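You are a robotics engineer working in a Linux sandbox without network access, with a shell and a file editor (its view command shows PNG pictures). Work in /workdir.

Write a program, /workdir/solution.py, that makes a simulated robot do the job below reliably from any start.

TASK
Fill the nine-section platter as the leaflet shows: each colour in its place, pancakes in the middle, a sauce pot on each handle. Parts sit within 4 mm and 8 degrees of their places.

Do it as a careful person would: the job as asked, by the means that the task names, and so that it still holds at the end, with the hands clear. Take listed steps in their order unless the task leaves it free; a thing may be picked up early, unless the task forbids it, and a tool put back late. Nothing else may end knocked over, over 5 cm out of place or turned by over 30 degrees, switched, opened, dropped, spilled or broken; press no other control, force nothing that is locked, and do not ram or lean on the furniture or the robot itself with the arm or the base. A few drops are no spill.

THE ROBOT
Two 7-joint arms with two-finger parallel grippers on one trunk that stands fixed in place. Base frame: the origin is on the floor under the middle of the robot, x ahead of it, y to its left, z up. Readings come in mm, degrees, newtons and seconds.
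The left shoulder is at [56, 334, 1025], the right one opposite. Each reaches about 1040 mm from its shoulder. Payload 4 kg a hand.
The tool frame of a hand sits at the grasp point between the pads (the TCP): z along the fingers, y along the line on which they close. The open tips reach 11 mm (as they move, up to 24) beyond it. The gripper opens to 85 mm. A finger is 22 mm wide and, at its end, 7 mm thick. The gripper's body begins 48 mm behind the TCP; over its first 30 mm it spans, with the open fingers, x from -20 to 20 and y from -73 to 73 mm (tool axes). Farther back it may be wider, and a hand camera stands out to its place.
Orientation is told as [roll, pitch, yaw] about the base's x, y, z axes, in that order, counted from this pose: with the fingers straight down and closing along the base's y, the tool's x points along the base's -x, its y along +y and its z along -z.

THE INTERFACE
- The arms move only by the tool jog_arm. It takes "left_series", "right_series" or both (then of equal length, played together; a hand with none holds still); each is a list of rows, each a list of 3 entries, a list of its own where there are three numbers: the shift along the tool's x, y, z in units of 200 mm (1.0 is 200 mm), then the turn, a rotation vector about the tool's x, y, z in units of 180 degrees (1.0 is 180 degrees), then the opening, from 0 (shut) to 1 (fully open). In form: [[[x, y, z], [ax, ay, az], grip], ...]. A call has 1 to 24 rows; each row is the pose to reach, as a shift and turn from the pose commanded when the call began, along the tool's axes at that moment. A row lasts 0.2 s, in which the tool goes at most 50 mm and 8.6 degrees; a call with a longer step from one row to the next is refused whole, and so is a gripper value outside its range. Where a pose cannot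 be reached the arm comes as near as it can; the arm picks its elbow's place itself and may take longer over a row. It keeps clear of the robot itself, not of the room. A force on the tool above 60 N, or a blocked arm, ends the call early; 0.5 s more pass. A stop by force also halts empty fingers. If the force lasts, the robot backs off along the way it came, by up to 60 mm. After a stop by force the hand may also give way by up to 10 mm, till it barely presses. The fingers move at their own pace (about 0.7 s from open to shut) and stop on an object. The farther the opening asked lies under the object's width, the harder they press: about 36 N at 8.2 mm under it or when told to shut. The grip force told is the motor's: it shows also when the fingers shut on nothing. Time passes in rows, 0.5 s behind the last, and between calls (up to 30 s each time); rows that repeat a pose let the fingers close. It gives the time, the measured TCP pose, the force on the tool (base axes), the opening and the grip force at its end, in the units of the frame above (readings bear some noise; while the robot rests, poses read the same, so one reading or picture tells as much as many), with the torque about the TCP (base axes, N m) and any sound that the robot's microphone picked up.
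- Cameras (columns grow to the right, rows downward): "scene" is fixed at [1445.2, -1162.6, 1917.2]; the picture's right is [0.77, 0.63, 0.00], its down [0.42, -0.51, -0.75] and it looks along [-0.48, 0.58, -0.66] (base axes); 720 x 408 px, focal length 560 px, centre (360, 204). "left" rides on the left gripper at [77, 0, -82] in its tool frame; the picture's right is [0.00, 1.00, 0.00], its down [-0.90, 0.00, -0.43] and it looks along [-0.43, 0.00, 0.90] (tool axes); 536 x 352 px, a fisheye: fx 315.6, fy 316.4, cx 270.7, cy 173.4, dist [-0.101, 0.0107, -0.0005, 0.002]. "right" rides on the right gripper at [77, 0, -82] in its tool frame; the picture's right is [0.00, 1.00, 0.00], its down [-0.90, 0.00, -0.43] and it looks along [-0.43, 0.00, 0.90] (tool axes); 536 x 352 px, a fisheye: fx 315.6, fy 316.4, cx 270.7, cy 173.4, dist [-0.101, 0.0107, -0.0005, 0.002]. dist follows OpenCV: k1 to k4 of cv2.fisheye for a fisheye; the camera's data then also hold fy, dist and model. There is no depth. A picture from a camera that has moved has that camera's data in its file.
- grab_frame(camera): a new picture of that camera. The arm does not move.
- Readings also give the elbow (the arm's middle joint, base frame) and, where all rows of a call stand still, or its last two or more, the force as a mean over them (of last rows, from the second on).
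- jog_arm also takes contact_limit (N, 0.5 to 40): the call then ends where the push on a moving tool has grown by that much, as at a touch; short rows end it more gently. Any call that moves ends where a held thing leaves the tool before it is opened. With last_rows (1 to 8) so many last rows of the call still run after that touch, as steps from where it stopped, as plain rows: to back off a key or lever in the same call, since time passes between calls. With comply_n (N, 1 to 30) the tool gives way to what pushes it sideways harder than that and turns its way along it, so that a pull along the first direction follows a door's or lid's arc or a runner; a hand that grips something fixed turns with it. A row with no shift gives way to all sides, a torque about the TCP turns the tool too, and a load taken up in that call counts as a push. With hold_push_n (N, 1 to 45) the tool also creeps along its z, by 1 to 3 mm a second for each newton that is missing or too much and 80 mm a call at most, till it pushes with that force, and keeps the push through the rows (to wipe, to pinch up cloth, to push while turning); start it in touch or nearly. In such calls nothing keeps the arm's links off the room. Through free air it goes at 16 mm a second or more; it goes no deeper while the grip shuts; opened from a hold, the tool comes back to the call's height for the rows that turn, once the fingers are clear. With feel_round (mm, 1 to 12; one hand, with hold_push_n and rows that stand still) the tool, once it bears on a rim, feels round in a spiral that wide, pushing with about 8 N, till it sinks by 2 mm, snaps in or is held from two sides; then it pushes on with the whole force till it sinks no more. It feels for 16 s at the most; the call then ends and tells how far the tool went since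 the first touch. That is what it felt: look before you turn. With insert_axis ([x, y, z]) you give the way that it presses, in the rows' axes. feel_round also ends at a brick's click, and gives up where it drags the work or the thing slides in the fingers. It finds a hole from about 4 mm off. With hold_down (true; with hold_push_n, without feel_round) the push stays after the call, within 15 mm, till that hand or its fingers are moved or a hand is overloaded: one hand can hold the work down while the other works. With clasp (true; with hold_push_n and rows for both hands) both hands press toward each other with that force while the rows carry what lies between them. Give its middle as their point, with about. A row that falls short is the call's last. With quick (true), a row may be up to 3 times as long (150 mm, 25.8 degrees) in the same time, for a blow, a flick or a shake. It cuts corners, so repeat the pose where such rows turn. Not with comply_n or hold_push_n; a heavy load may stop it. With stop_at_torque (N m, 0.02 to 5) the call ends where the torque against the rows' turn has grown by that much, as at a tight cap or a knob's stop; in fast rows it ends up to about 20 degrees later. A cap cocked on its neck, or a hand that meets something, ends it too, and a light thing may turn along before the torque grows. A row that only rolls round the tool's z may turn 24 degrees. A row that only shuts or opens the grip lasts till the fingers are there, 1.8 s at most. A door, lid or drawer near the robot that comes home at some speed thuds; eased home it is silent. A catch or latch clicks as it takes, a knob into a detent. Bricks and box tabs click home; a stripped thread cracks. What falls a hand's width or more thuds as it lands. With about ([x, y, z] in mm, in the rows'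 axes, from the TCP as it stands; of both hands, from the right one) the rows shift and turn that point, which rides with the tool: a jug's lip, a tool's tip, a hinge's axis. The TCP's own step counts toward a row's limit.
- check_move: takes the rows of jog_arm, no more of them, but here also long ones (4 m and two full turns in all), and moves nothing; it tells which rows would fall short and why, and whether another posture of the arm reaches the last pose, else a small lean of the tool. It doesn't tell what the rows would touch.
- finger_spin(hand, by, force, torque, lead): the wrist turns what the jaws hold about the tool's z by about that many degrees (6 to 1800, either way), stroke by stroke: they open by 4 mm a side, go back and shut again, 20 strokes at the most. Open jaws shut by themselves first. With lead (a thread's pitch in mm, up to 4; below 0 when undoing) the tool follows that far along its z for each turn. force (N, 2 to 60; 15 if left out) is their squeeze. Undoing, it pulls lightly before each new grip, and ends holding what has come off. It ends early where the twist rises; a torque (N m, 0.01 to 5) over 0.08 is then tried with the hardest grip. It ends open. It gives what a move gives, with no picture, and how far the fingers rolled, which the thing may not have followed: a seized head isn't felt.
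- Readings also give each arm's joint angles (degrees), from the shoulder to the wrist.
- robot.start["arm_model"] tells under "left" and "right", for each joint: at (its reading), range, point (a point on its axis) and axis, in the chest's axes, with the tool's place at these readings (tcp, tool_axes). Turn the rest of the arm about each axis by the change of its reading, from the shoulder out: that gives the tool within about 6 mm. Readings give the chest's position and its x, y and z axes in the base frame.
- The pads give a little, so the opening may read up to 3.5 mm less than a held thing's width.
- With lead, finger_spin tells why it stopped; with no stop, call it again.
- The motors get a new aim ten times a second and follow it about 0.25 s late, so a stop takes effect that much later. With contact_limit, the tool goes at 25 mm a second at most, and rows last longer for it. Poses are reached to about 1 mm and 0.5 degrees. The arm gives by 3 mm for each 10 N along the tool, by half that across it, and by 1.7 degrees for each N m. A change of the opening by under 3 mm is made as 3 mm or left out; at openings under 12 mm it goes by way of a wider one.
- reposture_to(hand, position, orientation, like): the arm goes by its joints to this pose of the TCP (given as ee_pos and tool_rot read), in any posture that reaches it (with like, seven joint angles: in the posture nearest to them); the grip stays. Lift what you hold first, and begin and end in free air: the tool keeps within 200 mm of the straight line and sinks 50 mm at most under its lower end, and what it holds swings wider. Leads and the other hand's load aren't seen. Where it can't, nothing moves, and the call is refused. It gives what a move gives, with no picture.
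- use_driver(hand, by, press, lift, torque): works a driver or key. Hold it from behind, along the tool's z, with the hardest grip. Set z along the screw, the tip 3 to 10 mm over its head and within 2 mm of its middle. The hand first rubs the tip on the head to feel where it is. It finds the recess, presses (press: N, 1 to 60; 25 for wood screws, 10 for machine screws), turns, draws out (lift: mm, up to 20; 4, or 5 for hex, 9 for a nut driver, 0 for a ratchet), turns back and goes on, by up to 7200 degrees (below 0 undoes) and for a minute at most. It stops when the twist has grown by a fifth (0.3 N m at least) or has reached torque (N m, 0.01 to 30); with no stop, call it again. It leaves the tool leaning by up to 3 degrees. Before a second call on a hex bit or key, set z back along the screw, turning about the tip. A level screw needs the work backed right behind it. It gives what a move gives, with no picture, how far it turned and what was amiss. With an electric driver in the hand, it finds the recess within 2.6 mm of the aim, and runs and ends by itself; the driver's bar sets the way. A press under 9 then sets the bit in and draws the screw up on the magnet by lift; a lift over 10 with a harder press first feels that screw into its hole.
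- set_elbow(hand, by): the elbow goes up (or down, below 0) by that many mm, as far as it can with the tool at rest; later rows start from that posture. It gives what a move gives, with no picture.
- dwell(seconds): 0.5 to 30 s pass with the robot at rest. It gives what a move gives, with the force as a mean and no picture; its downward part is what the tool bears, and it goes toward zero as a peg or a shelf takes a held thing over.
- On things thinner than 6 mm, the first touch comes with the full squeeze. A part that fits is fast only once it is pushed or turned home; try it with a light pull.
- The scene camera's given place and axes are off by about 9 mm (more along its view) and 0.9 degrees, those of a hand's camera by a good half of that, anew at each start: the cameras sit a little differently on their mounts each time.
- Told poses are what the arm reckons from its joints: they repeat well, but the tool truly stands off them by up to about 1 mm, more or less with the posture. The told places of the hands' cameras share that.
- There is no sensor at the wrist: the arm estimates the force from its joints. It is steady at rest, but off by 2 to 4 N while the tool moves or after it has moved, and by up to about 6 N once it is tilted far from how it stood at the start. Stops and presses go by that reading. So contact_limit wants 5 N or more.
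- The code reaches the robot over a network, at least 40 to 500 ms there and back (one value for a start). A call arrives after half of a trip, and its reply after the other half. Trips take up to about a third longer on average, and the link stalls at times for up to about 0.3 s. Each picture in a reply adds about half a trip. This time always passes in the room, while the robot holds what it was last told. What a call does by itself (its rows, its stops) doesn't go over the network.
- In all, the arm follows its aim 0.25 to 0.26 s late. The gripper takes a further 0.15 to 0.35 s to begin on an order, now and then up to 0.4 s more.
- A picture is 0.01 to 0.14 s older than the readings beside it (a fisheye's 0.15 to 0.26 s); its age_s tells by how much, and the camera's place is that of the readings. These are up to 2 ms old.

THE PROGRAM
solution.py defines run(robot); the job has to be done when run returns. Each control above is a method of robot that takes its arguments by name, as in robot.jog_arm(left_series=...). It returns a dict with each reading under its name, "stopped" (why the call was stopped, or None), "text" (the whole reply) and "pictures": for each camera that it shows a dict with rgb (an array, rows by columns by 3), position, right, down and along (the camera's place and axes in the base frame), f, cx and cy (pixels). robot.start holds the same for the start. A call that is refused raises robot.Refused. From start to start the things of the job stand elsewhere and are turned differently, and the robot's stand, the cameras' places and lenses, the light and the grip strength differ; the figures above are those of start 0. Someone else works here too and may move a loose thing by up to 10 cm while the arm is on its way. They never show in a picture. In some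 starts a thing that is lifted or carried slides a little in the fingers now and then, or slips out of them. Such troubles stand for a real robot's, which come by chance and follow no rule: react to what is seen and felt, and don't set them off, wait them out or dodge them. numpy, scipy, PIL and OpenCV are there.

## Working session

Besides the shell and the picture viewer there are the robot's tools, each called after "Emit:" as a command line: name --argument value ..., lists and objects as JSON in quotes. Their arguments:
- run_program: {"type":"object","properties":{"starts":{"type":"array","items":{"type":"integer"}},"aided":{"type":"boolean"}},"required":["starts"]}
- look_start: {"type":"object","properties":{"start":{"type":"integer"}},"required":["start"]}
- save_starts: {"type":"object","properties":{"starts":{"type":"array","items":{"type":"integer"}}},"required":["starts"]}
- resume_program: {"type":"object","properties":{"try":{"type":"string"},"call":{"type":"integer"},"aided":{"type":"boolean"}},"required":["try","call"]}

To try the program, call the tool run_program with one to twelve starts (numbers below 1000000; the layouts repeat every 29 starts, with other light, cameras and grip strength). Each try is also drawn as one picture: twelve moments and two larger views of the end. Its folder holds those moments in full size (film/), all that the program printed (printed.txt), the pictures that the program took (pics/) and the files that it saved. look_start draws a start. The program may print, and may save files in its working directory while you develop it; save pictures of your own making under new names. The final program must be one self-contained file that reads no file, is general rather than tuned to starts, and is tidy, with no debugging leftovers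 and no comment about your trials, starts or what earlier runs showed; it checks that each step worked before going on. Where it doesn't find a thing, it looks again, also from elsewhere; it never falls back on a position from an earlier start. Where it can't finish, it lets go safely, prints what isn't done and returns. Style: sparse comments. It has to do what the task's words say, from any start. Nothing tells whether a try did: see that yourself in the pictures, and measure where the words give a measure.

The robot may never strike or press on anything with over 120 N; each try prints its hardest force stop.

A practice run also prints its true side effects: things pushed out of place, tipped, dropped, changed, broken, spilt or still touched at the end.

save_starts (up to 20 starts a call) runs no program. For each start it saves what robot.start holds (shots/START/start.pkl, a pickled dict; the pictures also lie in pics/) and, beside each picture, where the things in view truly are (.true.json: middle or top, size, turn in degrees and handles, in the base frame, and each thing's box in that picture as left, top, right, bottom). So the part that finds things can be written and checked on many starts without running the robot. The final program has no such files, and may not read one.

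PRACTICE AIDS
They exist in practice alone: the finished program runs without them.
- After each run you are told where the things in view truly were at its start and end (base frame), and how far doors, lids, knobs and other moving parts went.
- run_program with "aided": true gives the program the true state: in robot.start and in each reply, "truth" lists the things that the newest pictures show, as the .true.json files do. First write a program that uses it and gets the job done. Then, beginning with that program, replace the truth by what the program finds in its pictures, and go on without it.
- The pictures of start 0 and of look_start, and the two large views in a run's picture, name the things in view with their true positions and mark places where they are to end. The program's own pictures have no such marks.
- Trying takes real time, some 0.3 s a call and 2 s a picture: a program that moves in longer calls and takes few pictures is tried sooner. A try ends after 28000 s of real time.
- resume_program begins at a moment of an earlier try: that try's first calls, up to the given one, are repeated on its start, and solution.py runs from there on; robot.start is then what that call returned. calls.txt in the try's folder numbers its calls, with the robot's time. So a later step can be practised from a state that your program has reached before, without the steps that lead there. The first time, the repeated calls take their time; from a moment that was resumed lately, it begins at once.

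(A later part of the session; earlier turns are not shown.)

```bash
cd /workdir/runs/004_start0; ls . pics | head -30; cut -c1-260 printed.txt; cat > /workdir/dev/mg.py <<'E'
import sys, cv2, numpy as np
def grid(ims, cols, out):
    h=max(i.shape[0] for i in ims); w=max(i.shape[1] for i in ims)
    ims=[np.pad(i,((0,h-i.shape[0]),(0,w-i.shape[1]),(0,0))) for i in ims]
    while len(ims)%cols: ims.append(np.zeros_like(ims[0]))
    cv2.imwrite(out,np.vstack([np.hstack(ims[i:i+cols]) for i in range(0,len(ims),cols)]))
if __name__=='__main__':
    grid([cv2.imread(f) for f in sys.argv[3:]], int(sys.argv[2]), sys.argv[1])
E
cd /workdir; python3 - <<'E'
import sys; sys.path.insert(0,'dev')
from mg import *; import pickle
L=pickle.load(open('runs/004_start0/log.pkl','rb'))
ims=[r['pictures'][r['cam']]['rgb'][...,::-1] for r in L]
grid(ims[:9],3,'v/a.png'); grid(ims[9:],3,'v/b.png')
E
```

```text
.:
calls.txt
film
film.png
log.pkl
pics
printed.txt
solution.py

pics:
000_left.json
000_left.png
000_right.json
000_right.png
000_scene.json
000_scene.png
002_right.json
002_right.png
005_right.json
005_right.png
009_right.json
009_right.png
011_right.json
011_right.png
014_right.json
014_right.png
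016_right.json
016_right.png
019_right.json
019_right.png
{'left': array([360.,   0.,   0.]), 'right': array([0., 0., 0.])} <class 'list'> [{'name': 'lacquer platter', 'centre': [607.0, 65.0, 861.0], 'size': [300.0, 186.0, 22.0], 'yaw': -171.0, 'tilt': 0, 'foot_top_z': [850.0, 872.0]}, {'name': 'cucumber dish', 'cent
right go [ 450. -450. 1130.] [30.  0.  0.] err [-0.6 -1.2  0.4] [ 0.12  0.19 -0.1 ] gap 85.2 0.0 F [-1.2, -0.2, -1.3] j [1.3, 13.2, 25.2, 76.8, -5.6, 91.4, -126.9] t 2.4 None []
taken
dict_keys(['stopped', 'text', 'taken', 'truth', 'pictures', 'tag', 'cam', 'all'])
right go [ 560. -250. 1080.] [60.  0.  0.] err [ 0.4  1.6 -0.4] [-0.05 -0.09  0.3 ] gap 85.2 0.0 F [-1.0, -0.4, -1.4] j [16.9, 27.2, 13.8, 65.0, -6.2, 88.4, -124.1] t 5.0 None []
right go [ 640. -300. 1000.] [270.   0.   0.] err [0.  0.6 0. ] [ 0.2  0.2 -0.2] gap 85.2 0.0 F [-1.6, -0.9, 0.1] j [-10.1, 43.1, -30.2, 56.3, 20.0, 85.2, 75.1] t 13.3 None []
right go [ 653. -315.  940.] [270.   0.   0.] err [ 0.2  0.3 -0.1] [ 0.1 -0.3  0.1] gap 85.2 0.0 F [-1.8, -0.1, 0.3] j [-11.7, 46.5, -29.2, 61.0, 21.2, 76.9, 75.8] t 14.8 None []
right go [ 653. -220.  960.] [270.   0.   0.] err [0.3 0.2 0. ] [-0.4 -0.   0.1] gap 85.2 0.1 F [-1.6, -0.5, -0.2] j [-0.9, 47.4, -28.3, 55.0, 21.0, 82.0, 67.8] t 16.6 None []
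right go [ 580.   30. 1000.] [270.   0.   0.] err [ 0.6 -0.9  1. ] [ 0.3 -0.1 -0.1] gap 85.2 0.0 F [-1.8, -1.4, -0.6] j [26.5, 51.1, -26.3, 38.7, 20.0, 92.8, 47.2] t 19.2 None []
right go [ 560.   50. 1000.] [180.   0.   0.] err [-0.5  0.9  1.2] [ 0.   0.  -0.1] gap 85.2 0.1 F [0.3, -0.3, -2.3] j [33.3, 48.9, -12.0, 40.4, 9.0, 91.3, -41.2] t 22.9 None []
right go [ 600.   65. 1000.] [90.  0.  0.] err [ 0.2 -0.4 -1.6] [0.  0.1 0. ] gap 85.2 0.1 F [-1.8, -0.7, -1.1] j [36.4, 59.5, 2.8, 17.6, -2.6, 102.9, -125.6] t 26.4 None []
right go [600.  65. 930.] [90.  0.  0.] err [ 0.2  0.  -0.1] [0.1 0.1 0.1] gap 85.2 0.1 F [-0.8, 1.2, -0.7] j [36.7, 57.5, 2.8, 34.5, -2.4, 88.0, -125.0] t 28.7 None []
right go [ 450. -250. 1100.] [90.  0.  0.] err [-0.4  0.2  0.8] [0.2 0.  0.1] gap 85.2 0.1 F [0.1, -0.1, -0.3] j [14.8, 11.5, 4.5, 83.4, -1.1, 85.1, -100.2] t 32.1 None []
left go [ 560.  400. 1080.] [320.   0.   0.] err [-0.2 -0.4  0.1] [ 0.06  0.08 -0.1 ] gap 85.2 0.1 F [-0.6, 1.8, 0.0] j [-17.3, 28.1, -16.8, 64.4, 8.0, 88.6, -137.8] t 34.5 None []
left go [ 690.  400. 1000.] [270.   0.   0.] err [-0.3  0.3  0.1] [-0.1  0.2 -0.2] gap 85.2 0.1 F [-1.3, 1.2, 0.4] j [-13.6, 51.6, -24.8, 37.3, 19.1, 93.7, -90.9] t 37.1 None []
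left go [700. 320. 950.] [270.   0.   0.] err [ 0.8  0.5 -0.2] [ 0.3 -0.4  0.3] gap 85.2 0.1 F [-0.2, 2.5, -0.3] j [-6.8, 52.7, -23.2, 44.3, 18.7, 85.2, -99.6] t 38.9 None []
left go [680. 370. 960.] [90.  0.  0.] err [-0.5 -0.2 -0.5] [-0.1  0.2 -0.1] gap 85.2 0.2 F [0.5, 0.1, -0.4] j [-21.6, 56.6, -55.8, 48.6, 43.5, 90.8, 73.3] t 45.6 None []
left go [690. 480. 940.] [90.  0.  0.] err [-0.2 -0.7  0.1] [-0.  -0.2  0. ] gap 85.2 0.0 F [0.2, 0.9, -1.0] j [-28.6, 60.9, -56.1, 42.0, 46.5, 91.8, 84.9] t 47.4 None []
left go [ 600.   60. 1000.] [90.  0.  0.] err [ 1.8  0.4 -0.2] [ 0.4 -0.1  0.3] gap 85.2 0.1 F [-0.4, 1.5, 0.6] j [8.6, 52.7, -55.2, 48.1, 41.2, 94.0, 43.4] t 50.7 None []
left go [ 600.   60. 1000.] [180.   0.   0.] err [0.5 0.1 0.5] [-0.5 -0.2 -0.1] gap 85.2 0.0 F [0.0, 1.9, -1.3] j [11.8, 48.2, -39.8, 49.4, 28.2, 89.4, -40.7] t 54.3 None []
left go [ 600.   60. 1000.] [270.   0.   0.] err [-0.4 -0.4  0.3] [-0.2  0.3  0.2] gap 85.2 0.0 F [-0.1, 2.0, 0.5] j [18.4, 45.4, -20.8, 49.1, 14.3, 87.7, -124.2] t 57.8 None []
left go [600.  60. 930.] [270.   0.   0.] err [-0.3  0.8 -0.5] [0.2 0.  0.1] gap 85.2 0.2 F [0.4, 1.7, 0.5] j [17.2, 47.3, -21.3, 59.0, 16.1, 76.4, -126.0] t 59.4 None []
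left go [600.  60. 930.] [270.   0.   0.] err [ 0.1 -0.5  0. ] [ 0.2 -0.  -0.4] gap 55.2 0.0 F [-0.2, 2.4, -0.3] j [17.3, 47.4, -21.3, 58.7, 16.1, 76.6, -125.6] t 61.8 None []
left go [600.  60. 930.] [270.   0.   0.] err [ 0.  -0.5 -0.1] [0.2 0.  0.1] gap 0.0 27.4 F [-0.2, 2.0, 0.0] j [17.4, 47.4, -21.2, 58.7, 16.0, 76.6, -126.0] t 64.2 None []
{'stopped': None, 'text': 'left hand would fall short: row 1, 2, 4 (row 1: joint 4 at its end (1 is at the shoulder); short by 89.0 mm and 0.0 degrees; another posture of the arm reaches the last pose)', 'left hand would fall short': 'row 1, 2, 4 (row 1: joint
```

View /workdir/v/a.png

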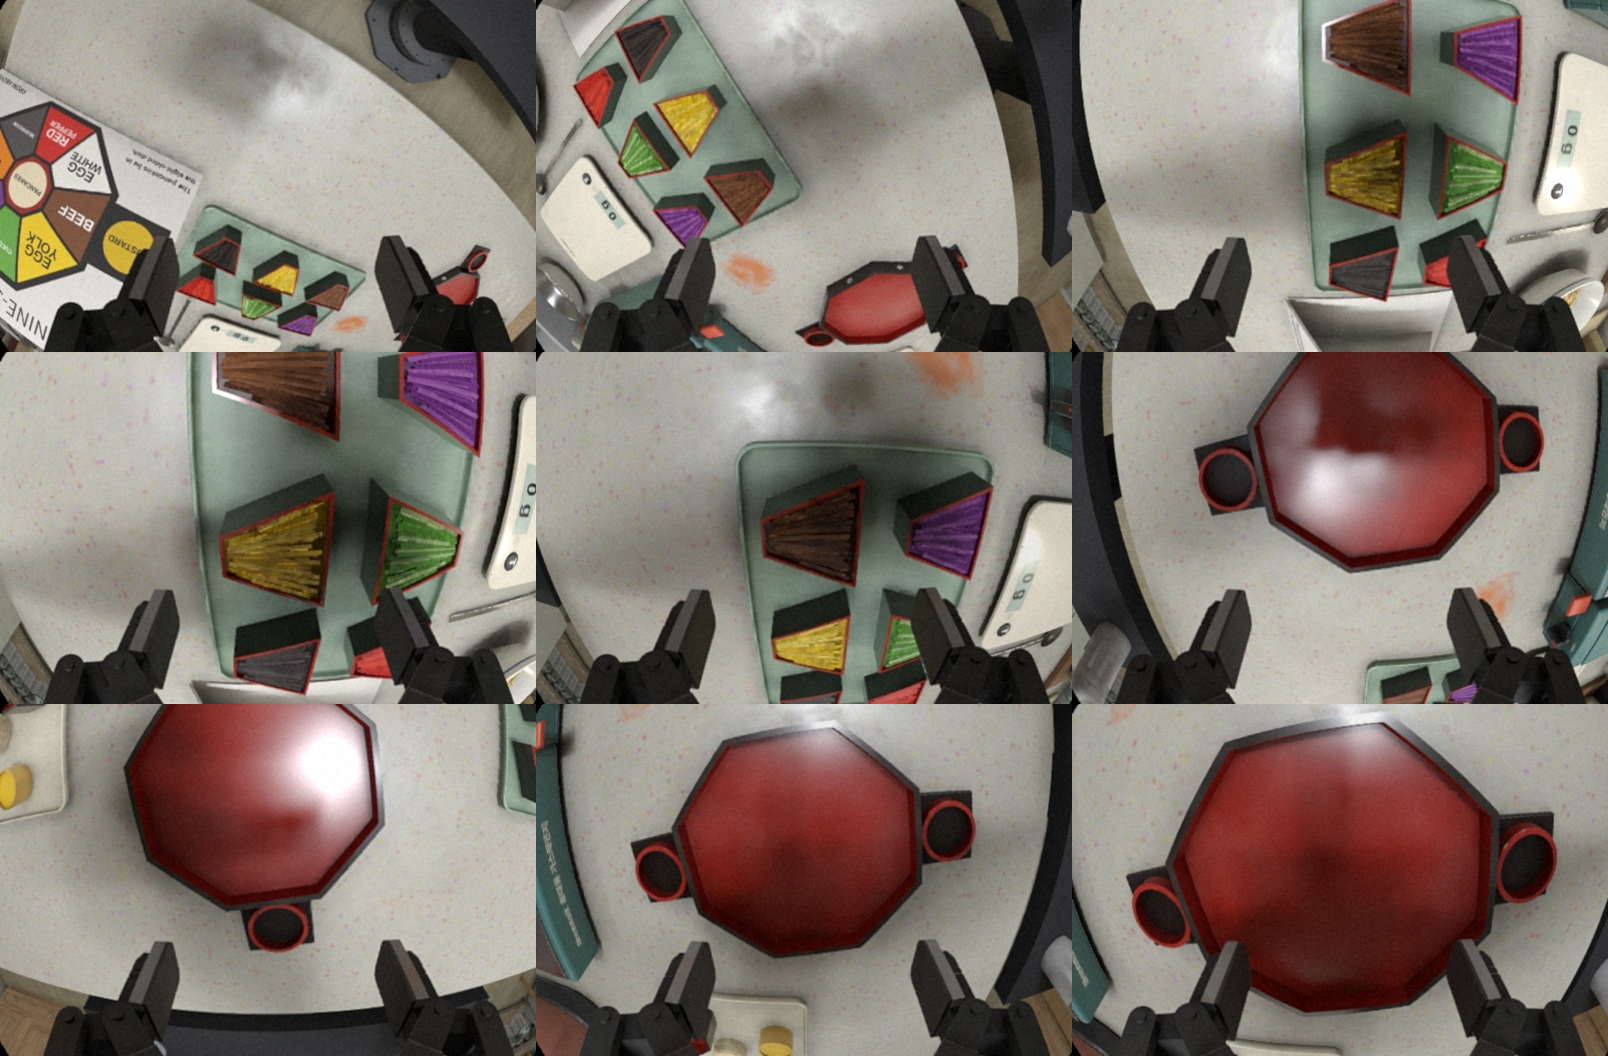

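View /workdir/v/b.png

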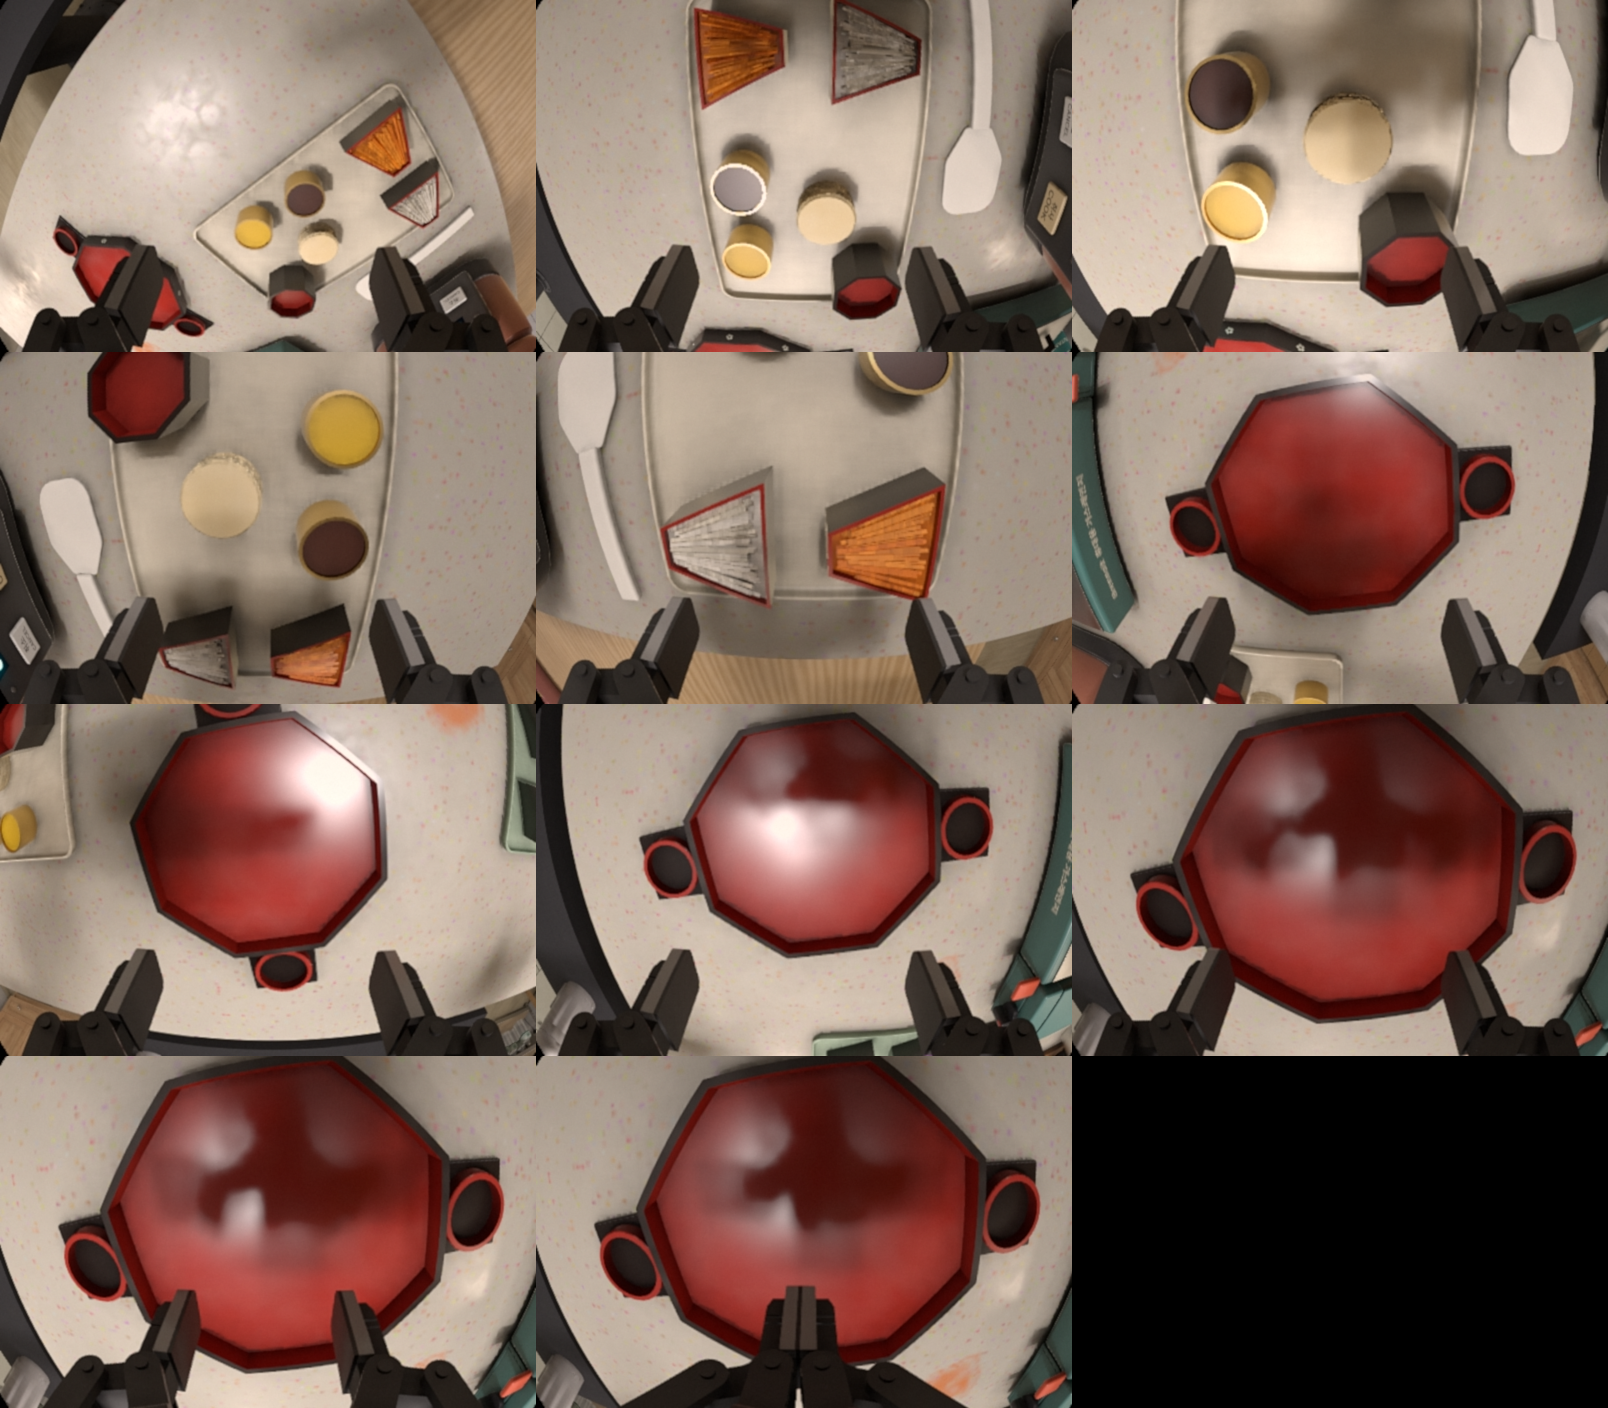

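```bash
cd /workdir; python3 - <<'E'
import sys; sys.path.insert(0,'dev')
from mg import *; import pickle
L=pickle.load(open('runs/004_start0/log.pkl','rb'))
ims=[r['pictures'][r['cam']]['rgb'][...,::-1] for r in L]
def z(i,x,y,w=130,h=130,g=0.75):
    a=cv2.resize(ims[i][y:y+h,x:x+w],None,fx=4,fy=4,interpolation=cv2.INTER_CUBIC)
    return (255*(a/255.)**g).astype(np.uint8)
grid([z(3,210,125),z(8,406,95),z(3,70,222),z(13,120,120),z(11,280,185),z(13,350,222)],3,'v/a.png')
E
```

```text
(no output)
```

View /workdir/v/a.png

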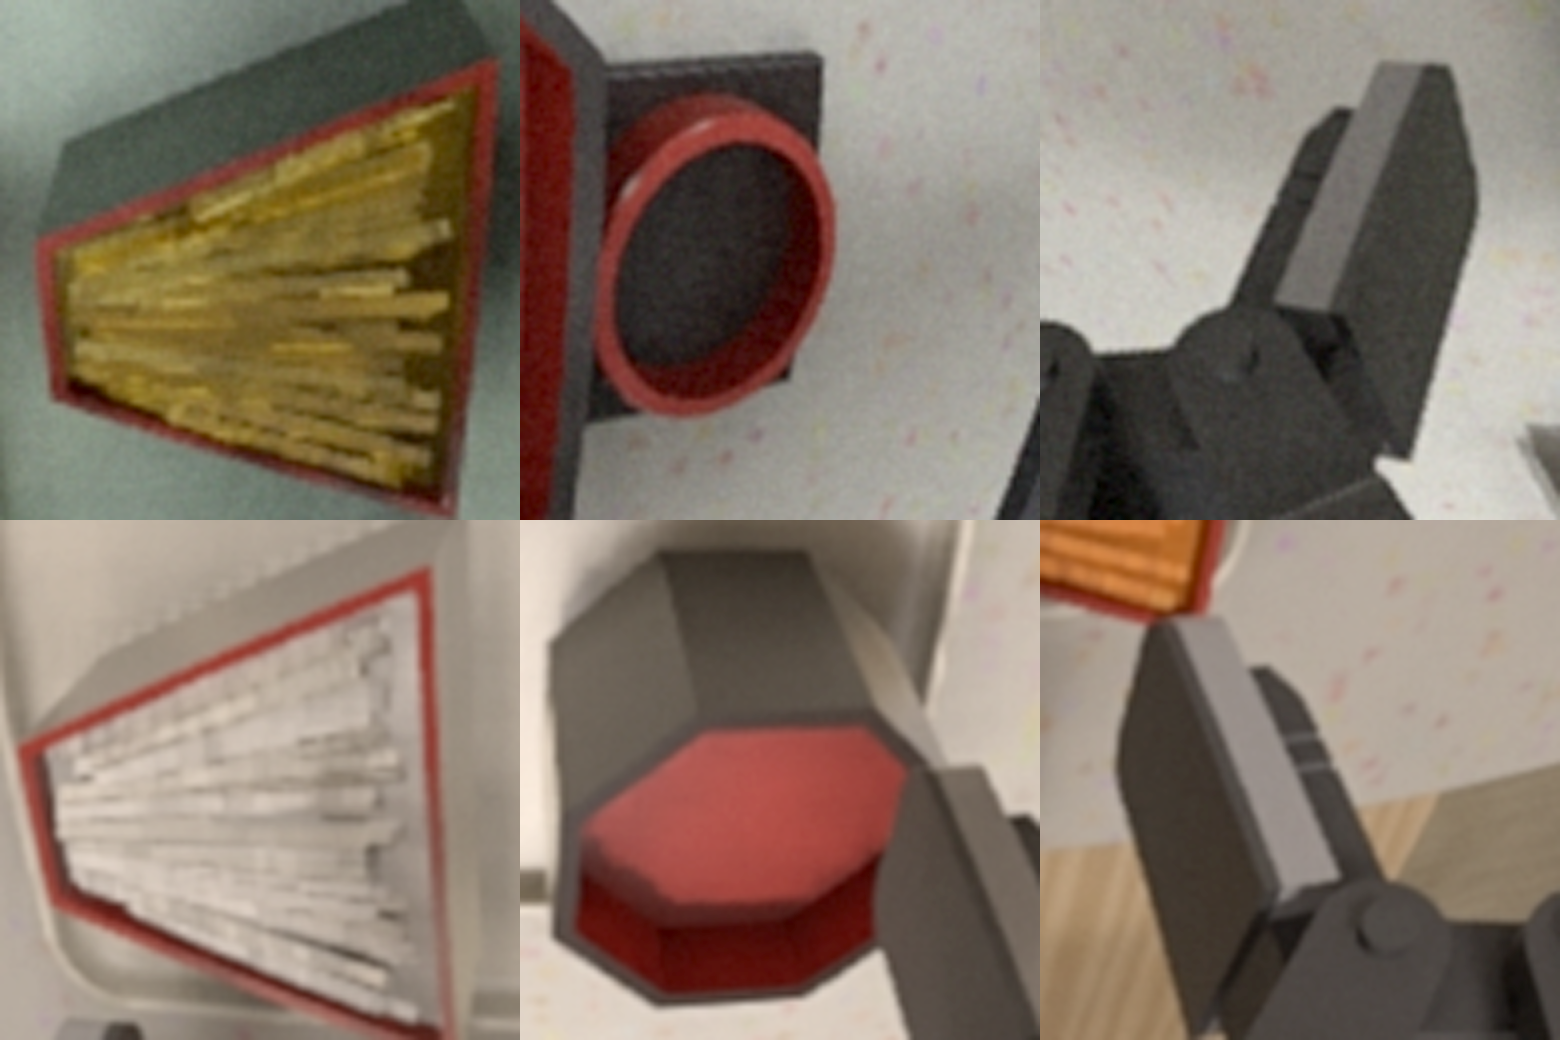

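```bash
cd /workdir; python3 - <<'E'
import pickle, numpy as np
from scipy.spatial.transform import Rotation as Rot
R0=np.diag([-1.,1,-1])
L=pickle.load(open('runs/004_start0/log.pkl','rb'))
S=pickle.load(open('shots/0/start.pkl','rb'))
def fk(m,q):
    R=np.eye(3); t=np.zeros(3)
    for a,p,ax,qq in zip(m['at'],m['point'],m['axis'],q):
        r=Rot.from_rotvec(np.array(ax)/np.linalg.norm(ax)*np.radians(qq-a)).as_matrix(); p=np.array(p)
        t=t+R@(p-r@p); R=R@r
    return R@m['tcp']+t, R@np.array(m['tool_axes']).T
for r in L:
    h=r['cam']; a=r['all']; c=r['pictures'][h]
    p=np.array(a[h+'_ee_pos']); R=Rot.from_euler('xyz',a[h+'_tool_rot'],degrees=True).as_matrix()@R0
    C=np.stack([c['right'],c['down'],c['along']],1)
    pf,Rf=fk(S['arm_model'][h],a[h+'_joint angles'])
    print(h,(R.T@(c['position']-p)).round(2),Rot.from_matrix(R.T@C).as_euler('xyz',degrees=True).round(2),c['age_s'], (pf+S['chest position']-p).round(1), Rot.from_matrix(Rf@R.T).as_rotvec(degrees=True).round(2))
for s in range(8):
  a=pickle.load(open(f'shots/{s}/start.pkl','rb'))
  for h in ('left','right'):
    c=a['pictures'][h]
    p=np.array(a[h+'_ee_pos']); R=Rot.from_euler('xyz',a[h+'_tool_rot'],degrees=True).as_matrix()@R0
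    C=np.stack([c['right'],c['down'],c['along']],1)
    print(s,h,(R.T@(c['position']-p)).round(2),Rot.from_matrix(R.T@C).as_euler('xyz',degrees=True).round(2),c['f'],c['cx'],c['cy'],c['dist'])
E
head -5 runs/004_start0/calls.txt | cut -c1-200
```

```text
right [ 76.04   0.09 -80.77] [-2.553e+01 -5.000e-02  9.005e+01] 0.187 [ 0.2  0.1 -0.2] [-0.04 -0.02  0.02]
right [ 77.08  -0.24 -80.7 ] [-2.561e+01 -2.000e-02  9.009e+01] 0.187 [-0.1 -0.3  0.1] [-0.01 -0.    0.02]
right [ 77.29   0.45 -80.83] [-2.552e+01  6.000e-02  9.004e+01] 0.206 [ 0.1 -0.3 -0.3] [-0.06 -0.01  0.03]
right [ 77.24   0.36 -81.16] [-2.546e+01  6.000e-02  8.999e+01] 0.191 [ 0.4 -0.5  0.2] [ 0.06 -0.06 -0.06]
right [ 77.54   0.54 -81.04] [-2.534e+01 -1.000e-02  9.001e+01] 0.201 [-0.1  0.  -0.4] [-0.    0.05 -0.04]
right [ 77.53  -0.09 -81.2 ] [-2.529e+01 -5.000e-02  8.993e+01] 0.2 [ 0.6 -0.4 -0.3] [ 0.04  0.03 -0.07]
right [ 7.77e+01 -4.00e-02 -8.05e+01] [-2.547e+01 -2.000e-02  8.992e+01] 0.199 [ 0.5 -0.5 -0.2] [ 0.02  0.   -0.04]
right [ 76.3   -0.46 -81.1 ] [-2.558e+01 -7.000e-02  8.995e+01] 0.195 [0.3 0.3 0.1] [ 0.11 -0.04 -0.03]
right [ 76.46  -0.43 -80.93] [-2.546e+01 -7.000e-02  8.999e+01] 0.2 [ 1.  -0.8  0. ] [-0.05 -0.11  0.02]
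left [ 76.2    0.27 -81.57] [-25.66   0.13  89.98] 0.239 [0.2 0.3 0. ] [ 0.11 -0.01  0.08]
left [ 77.36   0.94 -81.64] [-25.44   0.18  89.85] 0.238 [ 0.8 -0.9  0.5] [-0.03 -0.11 -0.06]
left [ 76.92   1.27 -81.29] [-2.556e+01  4.000e-02  9.009e+01] 0.221 [ 0.3 -0.3  0.2] [ 0.01 -0.04  0.05]
left [ 77.24  -1.35 -81.97] [-2.547e+01 -6.000e-02  8.992e+01] 0.211 [ 0.1 -0.1 -0.1] [-0.03 -0.04  0.05]
left [ 76.6   -0.98 -81.5 ] [-2.570e+01 -6.000e-02  8.999e+01] 0.234 [ 0.3 -0.7  0.1] [-0.04 -0.02 -0.06]
left [ 77.53  -1.03 -82.14] [-2.533e+01 -2.000e-02  9.014e+01] 0.209 [ 0.3 -0.7 -0.3] [-0.06 -0.   -0.05]
left [ 77.79   0.58 -81.63] [-25.52  -0.    90.2 ] 0.212 [ 0.3 -0.5  0.9] [-0.07 -0.01 -0.08]
left [ 77.21   1.54 -81.38] [-2.545e+01 -3.000e-02  9.009e+01] 0.208 [-0.  -0.4 -0. ] [0.01 0.06 0.03]
left [ 77.38   1.03 -81.23] [-2.551e+01  2.000e-02  9.005e+01] 0.226 [-0.3  0.1 -0.2] [ 0.01  0.04 -0.03]
left [ 76.99   0.86 -81.73] [-2.553e+01  6.000e-02  9.005e+01] 0.212 [-0.3  0.5 -0.2] [-0.    0.05  0.05]
left [ 77.08   1.03 -81.73] [-2.551e+01  4.000e-02  9.005e+01] 0.22 [-0.6 -0.1 -0.3] [-0.01  0.08 -0.06]
0 left [ 75.8  -0.1 -81.6] [-2.550e+01 -1.000e-02  9.004e+01] 315.6 270.7 173.4 [-0.101   0.0107 -0.0005  0.002 ]
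0 right [ 76.4   0.4 -80.9] [-2.553e+01 -1.000e-02  9.005e+01] 315.6 270.7 173.4 [-0.101   0.0107 -0.0005  0.002 ]
1 left [ 75.4  -0.2 -81.8] [-2.547e+01  1.000e-02  9.002e+01] 315.6 270.7 173.4 [-0.101   0.0107 -0.0005  0.002 ]
1 right [ 76.2   0.2 -80.7] [-2.551e+01  7.000e-02  8.997e+01] 315.6 270.7 173.4 [-0.101   0.0107 -0.0005  0.002 ]
2 left [ 76.4   1.3 -81.9] [-2.537e+01  4.000e-02  9.001e+01] 315.6 270.7 173.4 [-0.101   0.0107 -0.0005  0.002 ]
2 right [ 77.4    0.74 -80.6 ] [-2.538e+01 -5.000e-02  9.000e+01] 315.6 270.7 173.4 [-0.101   0.0107 -0.0005  0.002 ]
3 left [ 77.84  -0.8  -81.36] [-25.46  -0.    90.01] 315.6 270.7 173.4 [-0.101   0.0107 -0.0005  0.002 ]
3 right [ 77.2   -0.57 -80.5 ] [-25.49  -0.    89.97] 315.6 270.7 173.4 [-0.101   0.0107 -0.0005  0.002 ]
4 left [ 75.44  -0.93 -81.47] [-2.557e+01 -5.000e-02  8.995e+01] 315.6 270.7 173.4 [-0.101   0.0107 -0.0005  0.002 ]
4 right [ 76.    0.3 -80.6] [-25.58  -0.09  89.95] 315.6 270.7 173.4 [-0.101   0.0107 -0.0005  0.002 ]
5 left [ 77.4  -1.1 -81.7] [-25.49  -0.11  90.05] 315.6 270.7 173.4 [-0.101   0.0107 -0.0005  0.002 ]
5 right [ 76.6   -0.89 -80.9 ] [-25.48  -0.15  90.04] 315.6 270.7 173.4 [-0.101   0.0107 -0.0005  0.002 ]
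6 left [ 76.24  -0.77 -81.37] [-2.557e+01 -1.000e-02  9.013e+01] 315.6 270.7 173.4 [-0.101   0.0107 -0.0005  0.002 ]
6 right [ 76.64  -0.24 -81.07] [-2.558e+01  4.000e-02  9.012e+01] 315.6 270.7 173.4 [-0.101   0.0107 -0.0005  0.002 ]
7 left [ 78.2  -0.1 -81.9] [-2.547e+01 -1.000e-02  9.002e+01] 315.6 270.7 173.4 [-0.101   0.0107 -0.0005  0.002 ]
7 right [ 77.54  -0.24 -81.16] [-25.46  -0.09  89.96] 315.6 270.7 173.4 [-0.101   0.0107 -0.0005  0.002 ]
1 2.4 s jog_arm
2 2.7 s grab_frame
3 5.0 s jog_arm
4 5.3 s grab_frame
5 10.2 s jog_arm
```

```bash
cd /workdir; cat > dev/geo.py <<'E'
# offline: estimate the part dimensions by multi-view edge fitting
import sys; sys.path.insert(0,'/workdir/dev')
import pickle, numpy as np, cv2
from scipy.spatial.transform import Rotation as Rot
from scipy.optimize import least_squares
from scipy.ndimage import map_coordinates, gaussian_filter1d
from mg import grid
R0=np.diag([-1.,1,-1])
CAM_R=Rot.from_euler('xyz',[-25.5,0,90],degrees=True).as_matrix(); CAM_P=np.array([77,0,-81.5])
def logc(c): return np.log(np.asarray(c,np.float32)+20)
class View:
    def __init__(s,r,mode):
        h=s.h=r['cam']; a=r['all']; c=s.c=r['pictures'][h]
        s.rgb=c['rgb']; s.img=logc(c['rgb']); s.gap=a[h+'_finger_gap']
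        if mode=='tcp':
            s.p=np.array(a[h+'_ee_pos']); s.R=Rot.from_euler('xyz',a[h+'_tool_rot'],degrees=True).as_matrix()@R0
        else:
            s.R=np.stack([c['right'],c['down'],c['along']],1)@CAM_R.T; s.p=c['position']-s.R@CAM_P
    def cam(s,cal):
        return s.p+s.R@(CAM_P+cal[:3]), s.R@Rot.from_rotvec(cal[3:],degrees=True).as_matrix()@CAM_R
    def project(s,P,cal):
        o,C=s.cam(cal); q=(P-o)@C; c=s.c
        r=np.hypot(q[:,0],q[:,1])+1e-9; t=np.arctan2(r,q[:,2]); k=c['dist']; t2=t*t
        d=t*(1+t2*(k[0]+t2*(k[1]+t2*(k[2]+t2*k[3]))))/r
        return np.stack([c['f']*q[:,0]*d+c['cx'],c['fy']*q[:,1]*d+c['cy']],1)
    def rays(s,uv,cal):
        o,C=s.cam(cal); c=s.c; k=c['dist']
        x=(uv[:,0]-c['cx'])/c['f']; y=(uv[:,1]-c['cy'])/c['fy']; r=np.hypot(x,y)+1e-9; t=r.copy()
        for _ in range(12):
            t2=t*t; t=r/(1+t2*(k[0]+t2*(k[1]+t2*(k[2]+t2*k[3]))))
        return o,np.stack([x/r*np.sin(t),y/r*np.sin(t),np.cos(t)],1)@C.T
def ngon(ap,n,c=(0,0)):
    a=(np.arange(n)+.5)*2*np.pi/n; return ap/np.cos(np.pi/n)*np.stack([np.cos(a),np.sin(a)],1)+c
def rect(x0,x1,y0,y1): return np.array([[x0,y0],[x1,y0],[x1,y1],[x0,y1]],float)
def planes(poly):
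    e=np.roll(poly,-1,0)-poly; n=np.stack([e[:,1],-e[:,0]],1); n/=np.linalg.norm(n,axis=1)[:,None]
    return n,(n*poly).sum(1)
def inset(poly,w):
    n,d=planes(poly); d=d-w
    return np.array([np.linalg.solve([n[i-1],n[i]],[d[i-1],d[i]]) for i in range(len(n))])
def slab(poly,z0,z1,o,D):
    n,d=planes(poly); N=np.vstack([np.c_[n,np.zeros(len(n))],[[0,0,1],[0,0,-1]]]); d=np.r_[d,z1,-z0]
    den=D@N.T; den[np.abs(den)<1e-9]=1e-9; t=(d-N@o)/den
    tin=np.where(den<0,t,-np.inf); tout=np.where(den>0,t,np.inf)
    return tin.max(1),tin.argmax(1)==len(n),tout.min(1),tout.argmin(1)==len(n)+1
BLACK,RED,LIGHT,GOLD,DRED=(42,40,38),(150,40,35),(165,160,150),(200,165,85),(95,12,10)
def cast(bodies,o,D):
    T=np.full(len(D),np.inf); col=np.tile(logc(LIGHT),(len(D),1))
    for cups,R,p in bodies:
        ob=R.T@(o-p); Db=D@R
        for outer,z0,z1,inner,zf,cols in cups:
            t,top,t1,_=slab(outer,z0,z1,ob,Db); hit=(t<t1)&(t>0); m=top.astype(int)
            if inner is not None:
                a,atop,b,bot=slab(inner,zf,z1,ob,Db); cav=top&atop&(a<b)
                t=np.where(cav,b,t); m=np.where(cav,2+bot,m)
            hit&=t<T; T[hit]=t[hit]; col[hit]=logc(cols)[m[hit]]
    return T,col
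def loop(poly,z,k):
    f=(np.arange(k)+.5)/k if k==1 else np.linspace(.1,.9,k); e=np.roll(poly,-1,0)-poly
    P=(poly[:,None]+e[:,None]*f[None,:,None]).reshape(-1,2); T=np.repeat(e/np.linalg.norm(e,axis=1)[:,None],k,0)
    return np.c_[P,np.full(len(P),z)],np.c_[T,np.zeros(len(P))]
def samples(cups,floor=True):
    out=[]
    for outer,z0,z1,inner,zf,cols in cups:
        k=1 if len(outer)>8 else 12
        out+=[loop(outer,z1,k),loop(outer,z0,k)]
        if inner is not None:
            out.append(loop(inner,z1,k))
            if z1-zf>5: out.append(loop(inner,zf,k))
        if len(outer)<=8 and z1-z0>8:
            z=np.linspace(z0+2,z1-2,6); P=np.c_[np.repeat(outer,6,0),np.tile(z,len(outer))]; out.append((P,np.tile([0,0,1.],(len(P),1))))
    return np.vstack([a for a,b in out]),np.vstack([b for a,b in out])
def fingers(gap,D):
    tip=11+np.sqrt(57.5**2-(37-(85-gap)/2)**2)-44; g=gap/2+D['fy']; w=D['fw']
    return [(rect(-w,w,*sorted((s*g,s*(g+D['ft'])))),tip+D['fz']-37.5,tip+D['fz'],None,0,[(70,68,68)]*4) for s in (1,-1)]
def hand(gap):
    tip=11+np.sqrt(57.5**2-(37-(85-gap)/2)**2)-44; g=gap/2
    return [(rect(-11,11,*sorted((s*(g+6),s*(g+18)))),tip-45,tip-4,None,0,[(70,68,68)]*4) for s in (1,-1)]+[(rect(-20,22,*sorted((s*(g-8),s*(g+32)))),tip-70,tip-32,None,0,[(70,68,68)]*4) for s in (1,-1)]
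D0=dict(po=93,pi=89,ph=22,pf=4,hx=150,hw=30,hz=4,rc=122,ro=26,ri=22.5,rz=14,wl=57,wo=35.5,wi=12,wh=34,wt=2.2,co=29,ci=26,ch=46,cf=33,so=21,si=18.5,sh=29,ko=23,kh=26,fy=0,fw=11,ft=7,fz=0)
FOOD={'beef':(95,50,30),'egg yolk':(185,150,35),'cucumber':(80,140,45),'red cabbage':(105,45,125),'carrot':(190,100,25),'mushroom':(60,55,52),'red pepper':(185,40,35),'egg white':(180,172,165)}
def model(name,D):
    if name=='lacquer platter':
        c=[(ngon(D['po'],8),0,D['ph'],ngon(D['pi'],8),D['pf'],[BLACK,BLACK,DRED,RED])]
        for s in (1,-1):
            c.append((rect(*sorted((s*(D['po']-1),s*D['hx'])),-D['hw'],D['hw']),0,D['hz'],None,0,[BLACK]*4))
            c.append((ngon(D['ro'],40,(s*D['rc'],0)),D['hz'],D['rz'],ngon(D['ri'],40,(s*D['rc'],0)),D['hz']+.01,[DRED,RED,DRED,BLACK]))
        return c
    if name=='eight-sided dish': return [(ngon(D['co'],8),0,D['ch'],ngon(D['ci'],8),D['cf'],[BLACK,BLACK,DRED,RED])]
    if name=='pancake stack': return [(ngon(D['ko'],40),0,D['kh'],None,0,[(150,125,80),(205,180,135),RED,RED])]
    if 'pot' in name: return [(ngon(D['so'],40),0,D['sh'],ngon(D['si'],40),D['sh']-2,[GOLD,GOLD,GOLD,(200,160,40) if 'mus' in name else (75,50,45)])]
    l=D['wl']/2; o=np.array([[-D['wi'],-l],[D['wi'],-l],[D['wo'],l],[-D['wo'],l]])
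    f=FOOD[name[:-5]]; return [(o,0,D['wh'],inset(o,D['wt']),D['wh']-1,[BLACK,RED,f,f])]
def Rz(a): return Rot.from_euler('z',a,degrees=True).as_matrix()
def match(v,cal,P,T,bodies,rng,occ):
    uv=v.project(P,cal); t=v.project(P+T*.5,cal)-uv; t/=np.linalg.norm(t,axis=1)[:,None]+1e-9; n=np.stack([t[:,1],-t[:,0]],1)
    ok=(uv[:,0]>6)&(uv[:,0]<529)&(uv[:,1]>6)&(uv[:,1]<345)
    i=np.flatnonzero(ok)
    if not len(i): return None
    offs=np.array([-2,-.5,.5,2]); q=(uv[i,None]+n[i,None]*offs[None,:,None]).reshape(-1,2)
    o,Dr=v.rays(q,cal); tt,col=cast(bodies,o,Dr); tt=tt.reshape(-1,4); col=col.reshape(-1,4,3)
    to=cast(occ,o,Dr)[0].reshape(-1,4).min(1)
    dist=np.linalg.norm(P[i]-o,axis=1); d=col[:,2]-col[:,1]
    vis=(np.abs(tt[:,1:3]-dist[:,None]).min(1)<2.5)&(tt[:,1:3].min(1)>dist-4)&(np.linalg.norm(d,axis=1)>.25)&(np.abs(col[:,0]-col[:,1]).sum(1)<.1)&(np.abs(col[:,3]-col[:,2]).sum(1)<.1)&(to>dist+50)
    i=i[vis]; d=d[vis]
    if not len(i): return None
    d=d-.6*d.mean(1,keepdims=True); d/=np.linalg.norm(d,axis=1)[:,None]
    s=np.arange(-rng-2,rng+2.01,.25); pr=0
    for a in (-1.5,0,1.5):
        q=uv[i,None]+n[i,None]*s[None,:,None]+a*t[i,None]
        pr=pr+sum(map_coordinates(v.rgb[...,c].astype(float)/100,[q[...,1],q[...,0]],order=1,mode='nearest')*d[:,c:c+1] for c in range(3))/3
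    g=gaussian_filter1d(pr,2.5,axis=1,order=1)*4
    k=(g*np.exp(-.5*(s/rng)**2)*(np.abs(s)<=rng)).argmax(1); j=np.arange(len(k)); k=np.clip(k,1,len(s)-2)
    good=(g[j,k]>.025)&(g[j,k]>=g[j,k-1])&(g[j,k]>=g[j,k+1])
    return i[good],(uv[i]+n[i]*s[k,None])[good],n[i][good]
def bundle(L,mode,D,free,show=None,init=None):
    V=[View(r,mode) for r in L]; T={}
    for r in L:
        for t in r['truth']:
            if t['name'] in ('lacquer platter','eight-sided dish','pancake stack') or 'pot' in t['name'] or t['name'][:-5] in FOOD: T[t['name']]=np.r_[t['centre'][:2],t['foot_top_z'][0],t['yaw']]
    names=list(T); D=dict(D)
    x=np.r_[np.zeros(12),0,0,0,np.concatenate([T[n][[0,1,3]] for n in names]),[D[k] for k in free]] if init is None else init
    def un(x):
        d=dict(D); d.update(zip(free,x[len(x)-len(free):]))
        B={n:(model(n,d),Rz(x[17+3*i]),np.r_[x[15+3*i:17+3*i],T[n][2]+x[12]]) for i,n in enumerate(names)}
        return {'left':x[:6],'right':x[6:12]},B,d
    for rng in (14,9,6,4,3,2,2):
        cal,B,d=un(x); M=[]
        for vi,v in enumerate(V):
            F=(fingers(v.gap,d),v.R,v.p); H=(hand(v.gap),v.R,v.p)
            for n in names+['F']:
                if n!='F' and (np.linalg.norm(B[n][2]-v.p)>260 or (rng>8 and n!='lacquer platter')): continue
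                c,R,p=F if n=='F' else B[n]; P,Tn=samples(c)
                m=match(v,cal[v.h],P@R.T+p,Tn@R.T,list(B.values())+[F],rng,[H] if n=='F' else [H,F])
                if m is not None and len(m[0]): M.append((vi,n,*m))
        def res(x):
            cal,B,d=un(x); S={n:samples(B[n][0])[0]@B[n][1].T+B[n][2] for n in names}; out=[]; FS={}
            for vi,n,i,uv,nn in M:
                v=V[vi]
                if n=='F':
                    if v.gap not in FS: FS[v.gap]=samples(fingers(v.gap,d))[0]
                    P=FS[v.gap]@v.R.T+v.p
                else: P=S[n]
                out.append(((v.project(P[i],cal[v.h])-uv)*nn).sum(1))
            pri=[x[:12]/np.tile([5,5,5,.5,.5,.5],2)*.3,x[12:15]*.01,(x[15:15+3*len(names)]-np.concatenate([T[n][[0,1,3]] for n in names]))*.02,(x[len(x)-len(free):]-[D[k] for k in free])*(100 if rng>5 else .05)]
            return np.concatenate(out+pri)
        s=least_squares(res,x,loss='cauchy',f_scale=max(.5,rng/4),max_nfev=6); x=s.x
    cal,B,d=un(x); r=res(x); print(mode,'n',len(r),'mad',np.median(np.abs(r)).round(3),'cal',cal['left'].round(2),cal['right'].round(2),'dz',x[12].round(2))
    print({k:round(float(d[k]),2) for k in free})
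    print({n:(x[15+3*i:18+3*i]-T[n][[0,1,3]]).round(1).tolist() for i,n in enumerate(names)})
    if show:
        ims=[]
        for vi in show:
            v=V[vi]; im=cv2.resize(v.rgb[...,::-1],None,fx=1.5,fy=1.5,interpolation=cv2.INTER_CUBIC)
            for w,n,i,uv,nn in M:
                if w==vi:
                    c,R,p=(fingers(v.gap,d),v.R,v.p) if n=='F' else B[n]; q=v.project(samples(c)[0][i]@R.T+p,cal[v.h]); e=np.abs(((q-uv)*nn).sum(1))
                    for a,b in zip(q,e): cv2.circle(im,tuple(np.round((a+.5)*1.5-.5).astype(int)),1,(0,255,0) if b<.7 else (255,0,255),-1)
            ims.append(im)
        grid(ims,2,'/workdir/v/a.png')
    return x,d
if __name__=='__main__':
    L=pickle.load(open('/workdir/runs/004_start0/log.pkl','rb'))
    free=[k for k in D0 if k not in ('po','ph','fw')]
    bundle(L,'tcp',D0,free); bundle(L,'cam',D0,free,[3,8,11,18])
E
time python3 dev/geo.py
```

```text
tcp n 2939 mad 0.162 cal [  3.4    3.38 -10.14   0.56   0.76   0.04] [  4.84  -2.04 -16.32   0.02   0.19  -0.08] dz 12.17
{'pi': 87.98, 'pf': 5.24, 'hx': 149.28, 'hw': 30.18, 'hz': 4.77, 'rc': 121.3, 'ro': 25.64, 'ri': 22.14, 'rz': 15.58, 'wl': 56.76, 'wo': 35.44, 'wi': 11.94, 'wh': 33.76, 'wt': 2.52, 'co': 29.52, 'ci': 25.91, 'ch': 45.47, 'cf': 31.56, 'so': 20.7, 'si': 18.45, 'sh': 29.02, 'ko': 23.5, 'kh': 24.59, 'fy': -0.0, 'ft': 7.0, 'fz': 2069.92}
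{'lacquer platter': [0.3, 0.3, -0.1], 'cucumber dish': [-0.0, 0.1, -0.0], 'egg yolk dish': [0.1, -0.3, 0.1], 'beef dish': [0.3, -0.6, 0.2], 'egg white dish': [-0.6, -4.9, -1.0], 'red pepper dish': [28.7, -150.6, 11.3], 'mushroom dish': [0.3, -1.3, 1.1], 'carrot dish': [-0.2, -0.6, 0.0], 'red cabbage dish': [0.1, -0.3, 0.0], 'eight-sided dish': [-0.3, -0.2, -0.1], 'pancake stack': [-0.8, -1.0, 1.9], 'mustard pot': [0.4, -0.6, -12.1], 'soy sauce pot': [-0.3, -0.2, -4.4]}
cam n 4636 mad 0.22 cal [4.34 3.8  2.2  0.66 0.45 0.18] [ 6.82 -3.63 -5.4  -0.39 -0.22 -0.  ] dz 0.41
{'pi': 87.9, 'pf': 5.49, 'hx': 148.82, 'hw': 30.21, 'hz': 5.23, 'rc': 121.25, 'ro': 25.77, 'ri': 21.83, 'rz': 15.69, 'wl': 56.81, 'wo': 35.43, 'wi': 12.06, 'wh': 32.95, 'wt': 2.36, 'co': 29.04, 'ci': 26.09, 'ch': 45.6, 'cf': 29.75, 'so': 20.72, 'si': 18.82, 'sh': 29.12, 'ko': 23.39, 'kh': 26.8, 'fy': 0.4, 'ft': 5.8, 'fz': -0.31}
{'lacquer platter': [1.2, 0.4, -0.2], 'cucumber dish': [0.9, -0.2, -0.1], 'egg yolk dish': [0.4, -0.3, -0.1], 'beef dish': [0.4, -0.2, 0.3], 'egg white dish': [0.4, 0.5, 0.3], 'red pepper dish': [0.9, -1.9, 0.2], 'mushroom dish': [0.1, -1.7, 0.3], 'carrot dish': [0.7, -0.1, 0.9], 'red cabbage dish': [1.0, -0.2, 0.3], 'eight-sided dish': [1.9, -0.0, -0.3], 'pancake stack': [1.2, -0.8, -0.4], 'mustard pot': [1.4, -0.5, -0.1], 'soy sauce pot': [1.1, -0.0, 3.0]}
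real	0m32.267s
user	0m37.107s
sys	0m0.236s
```

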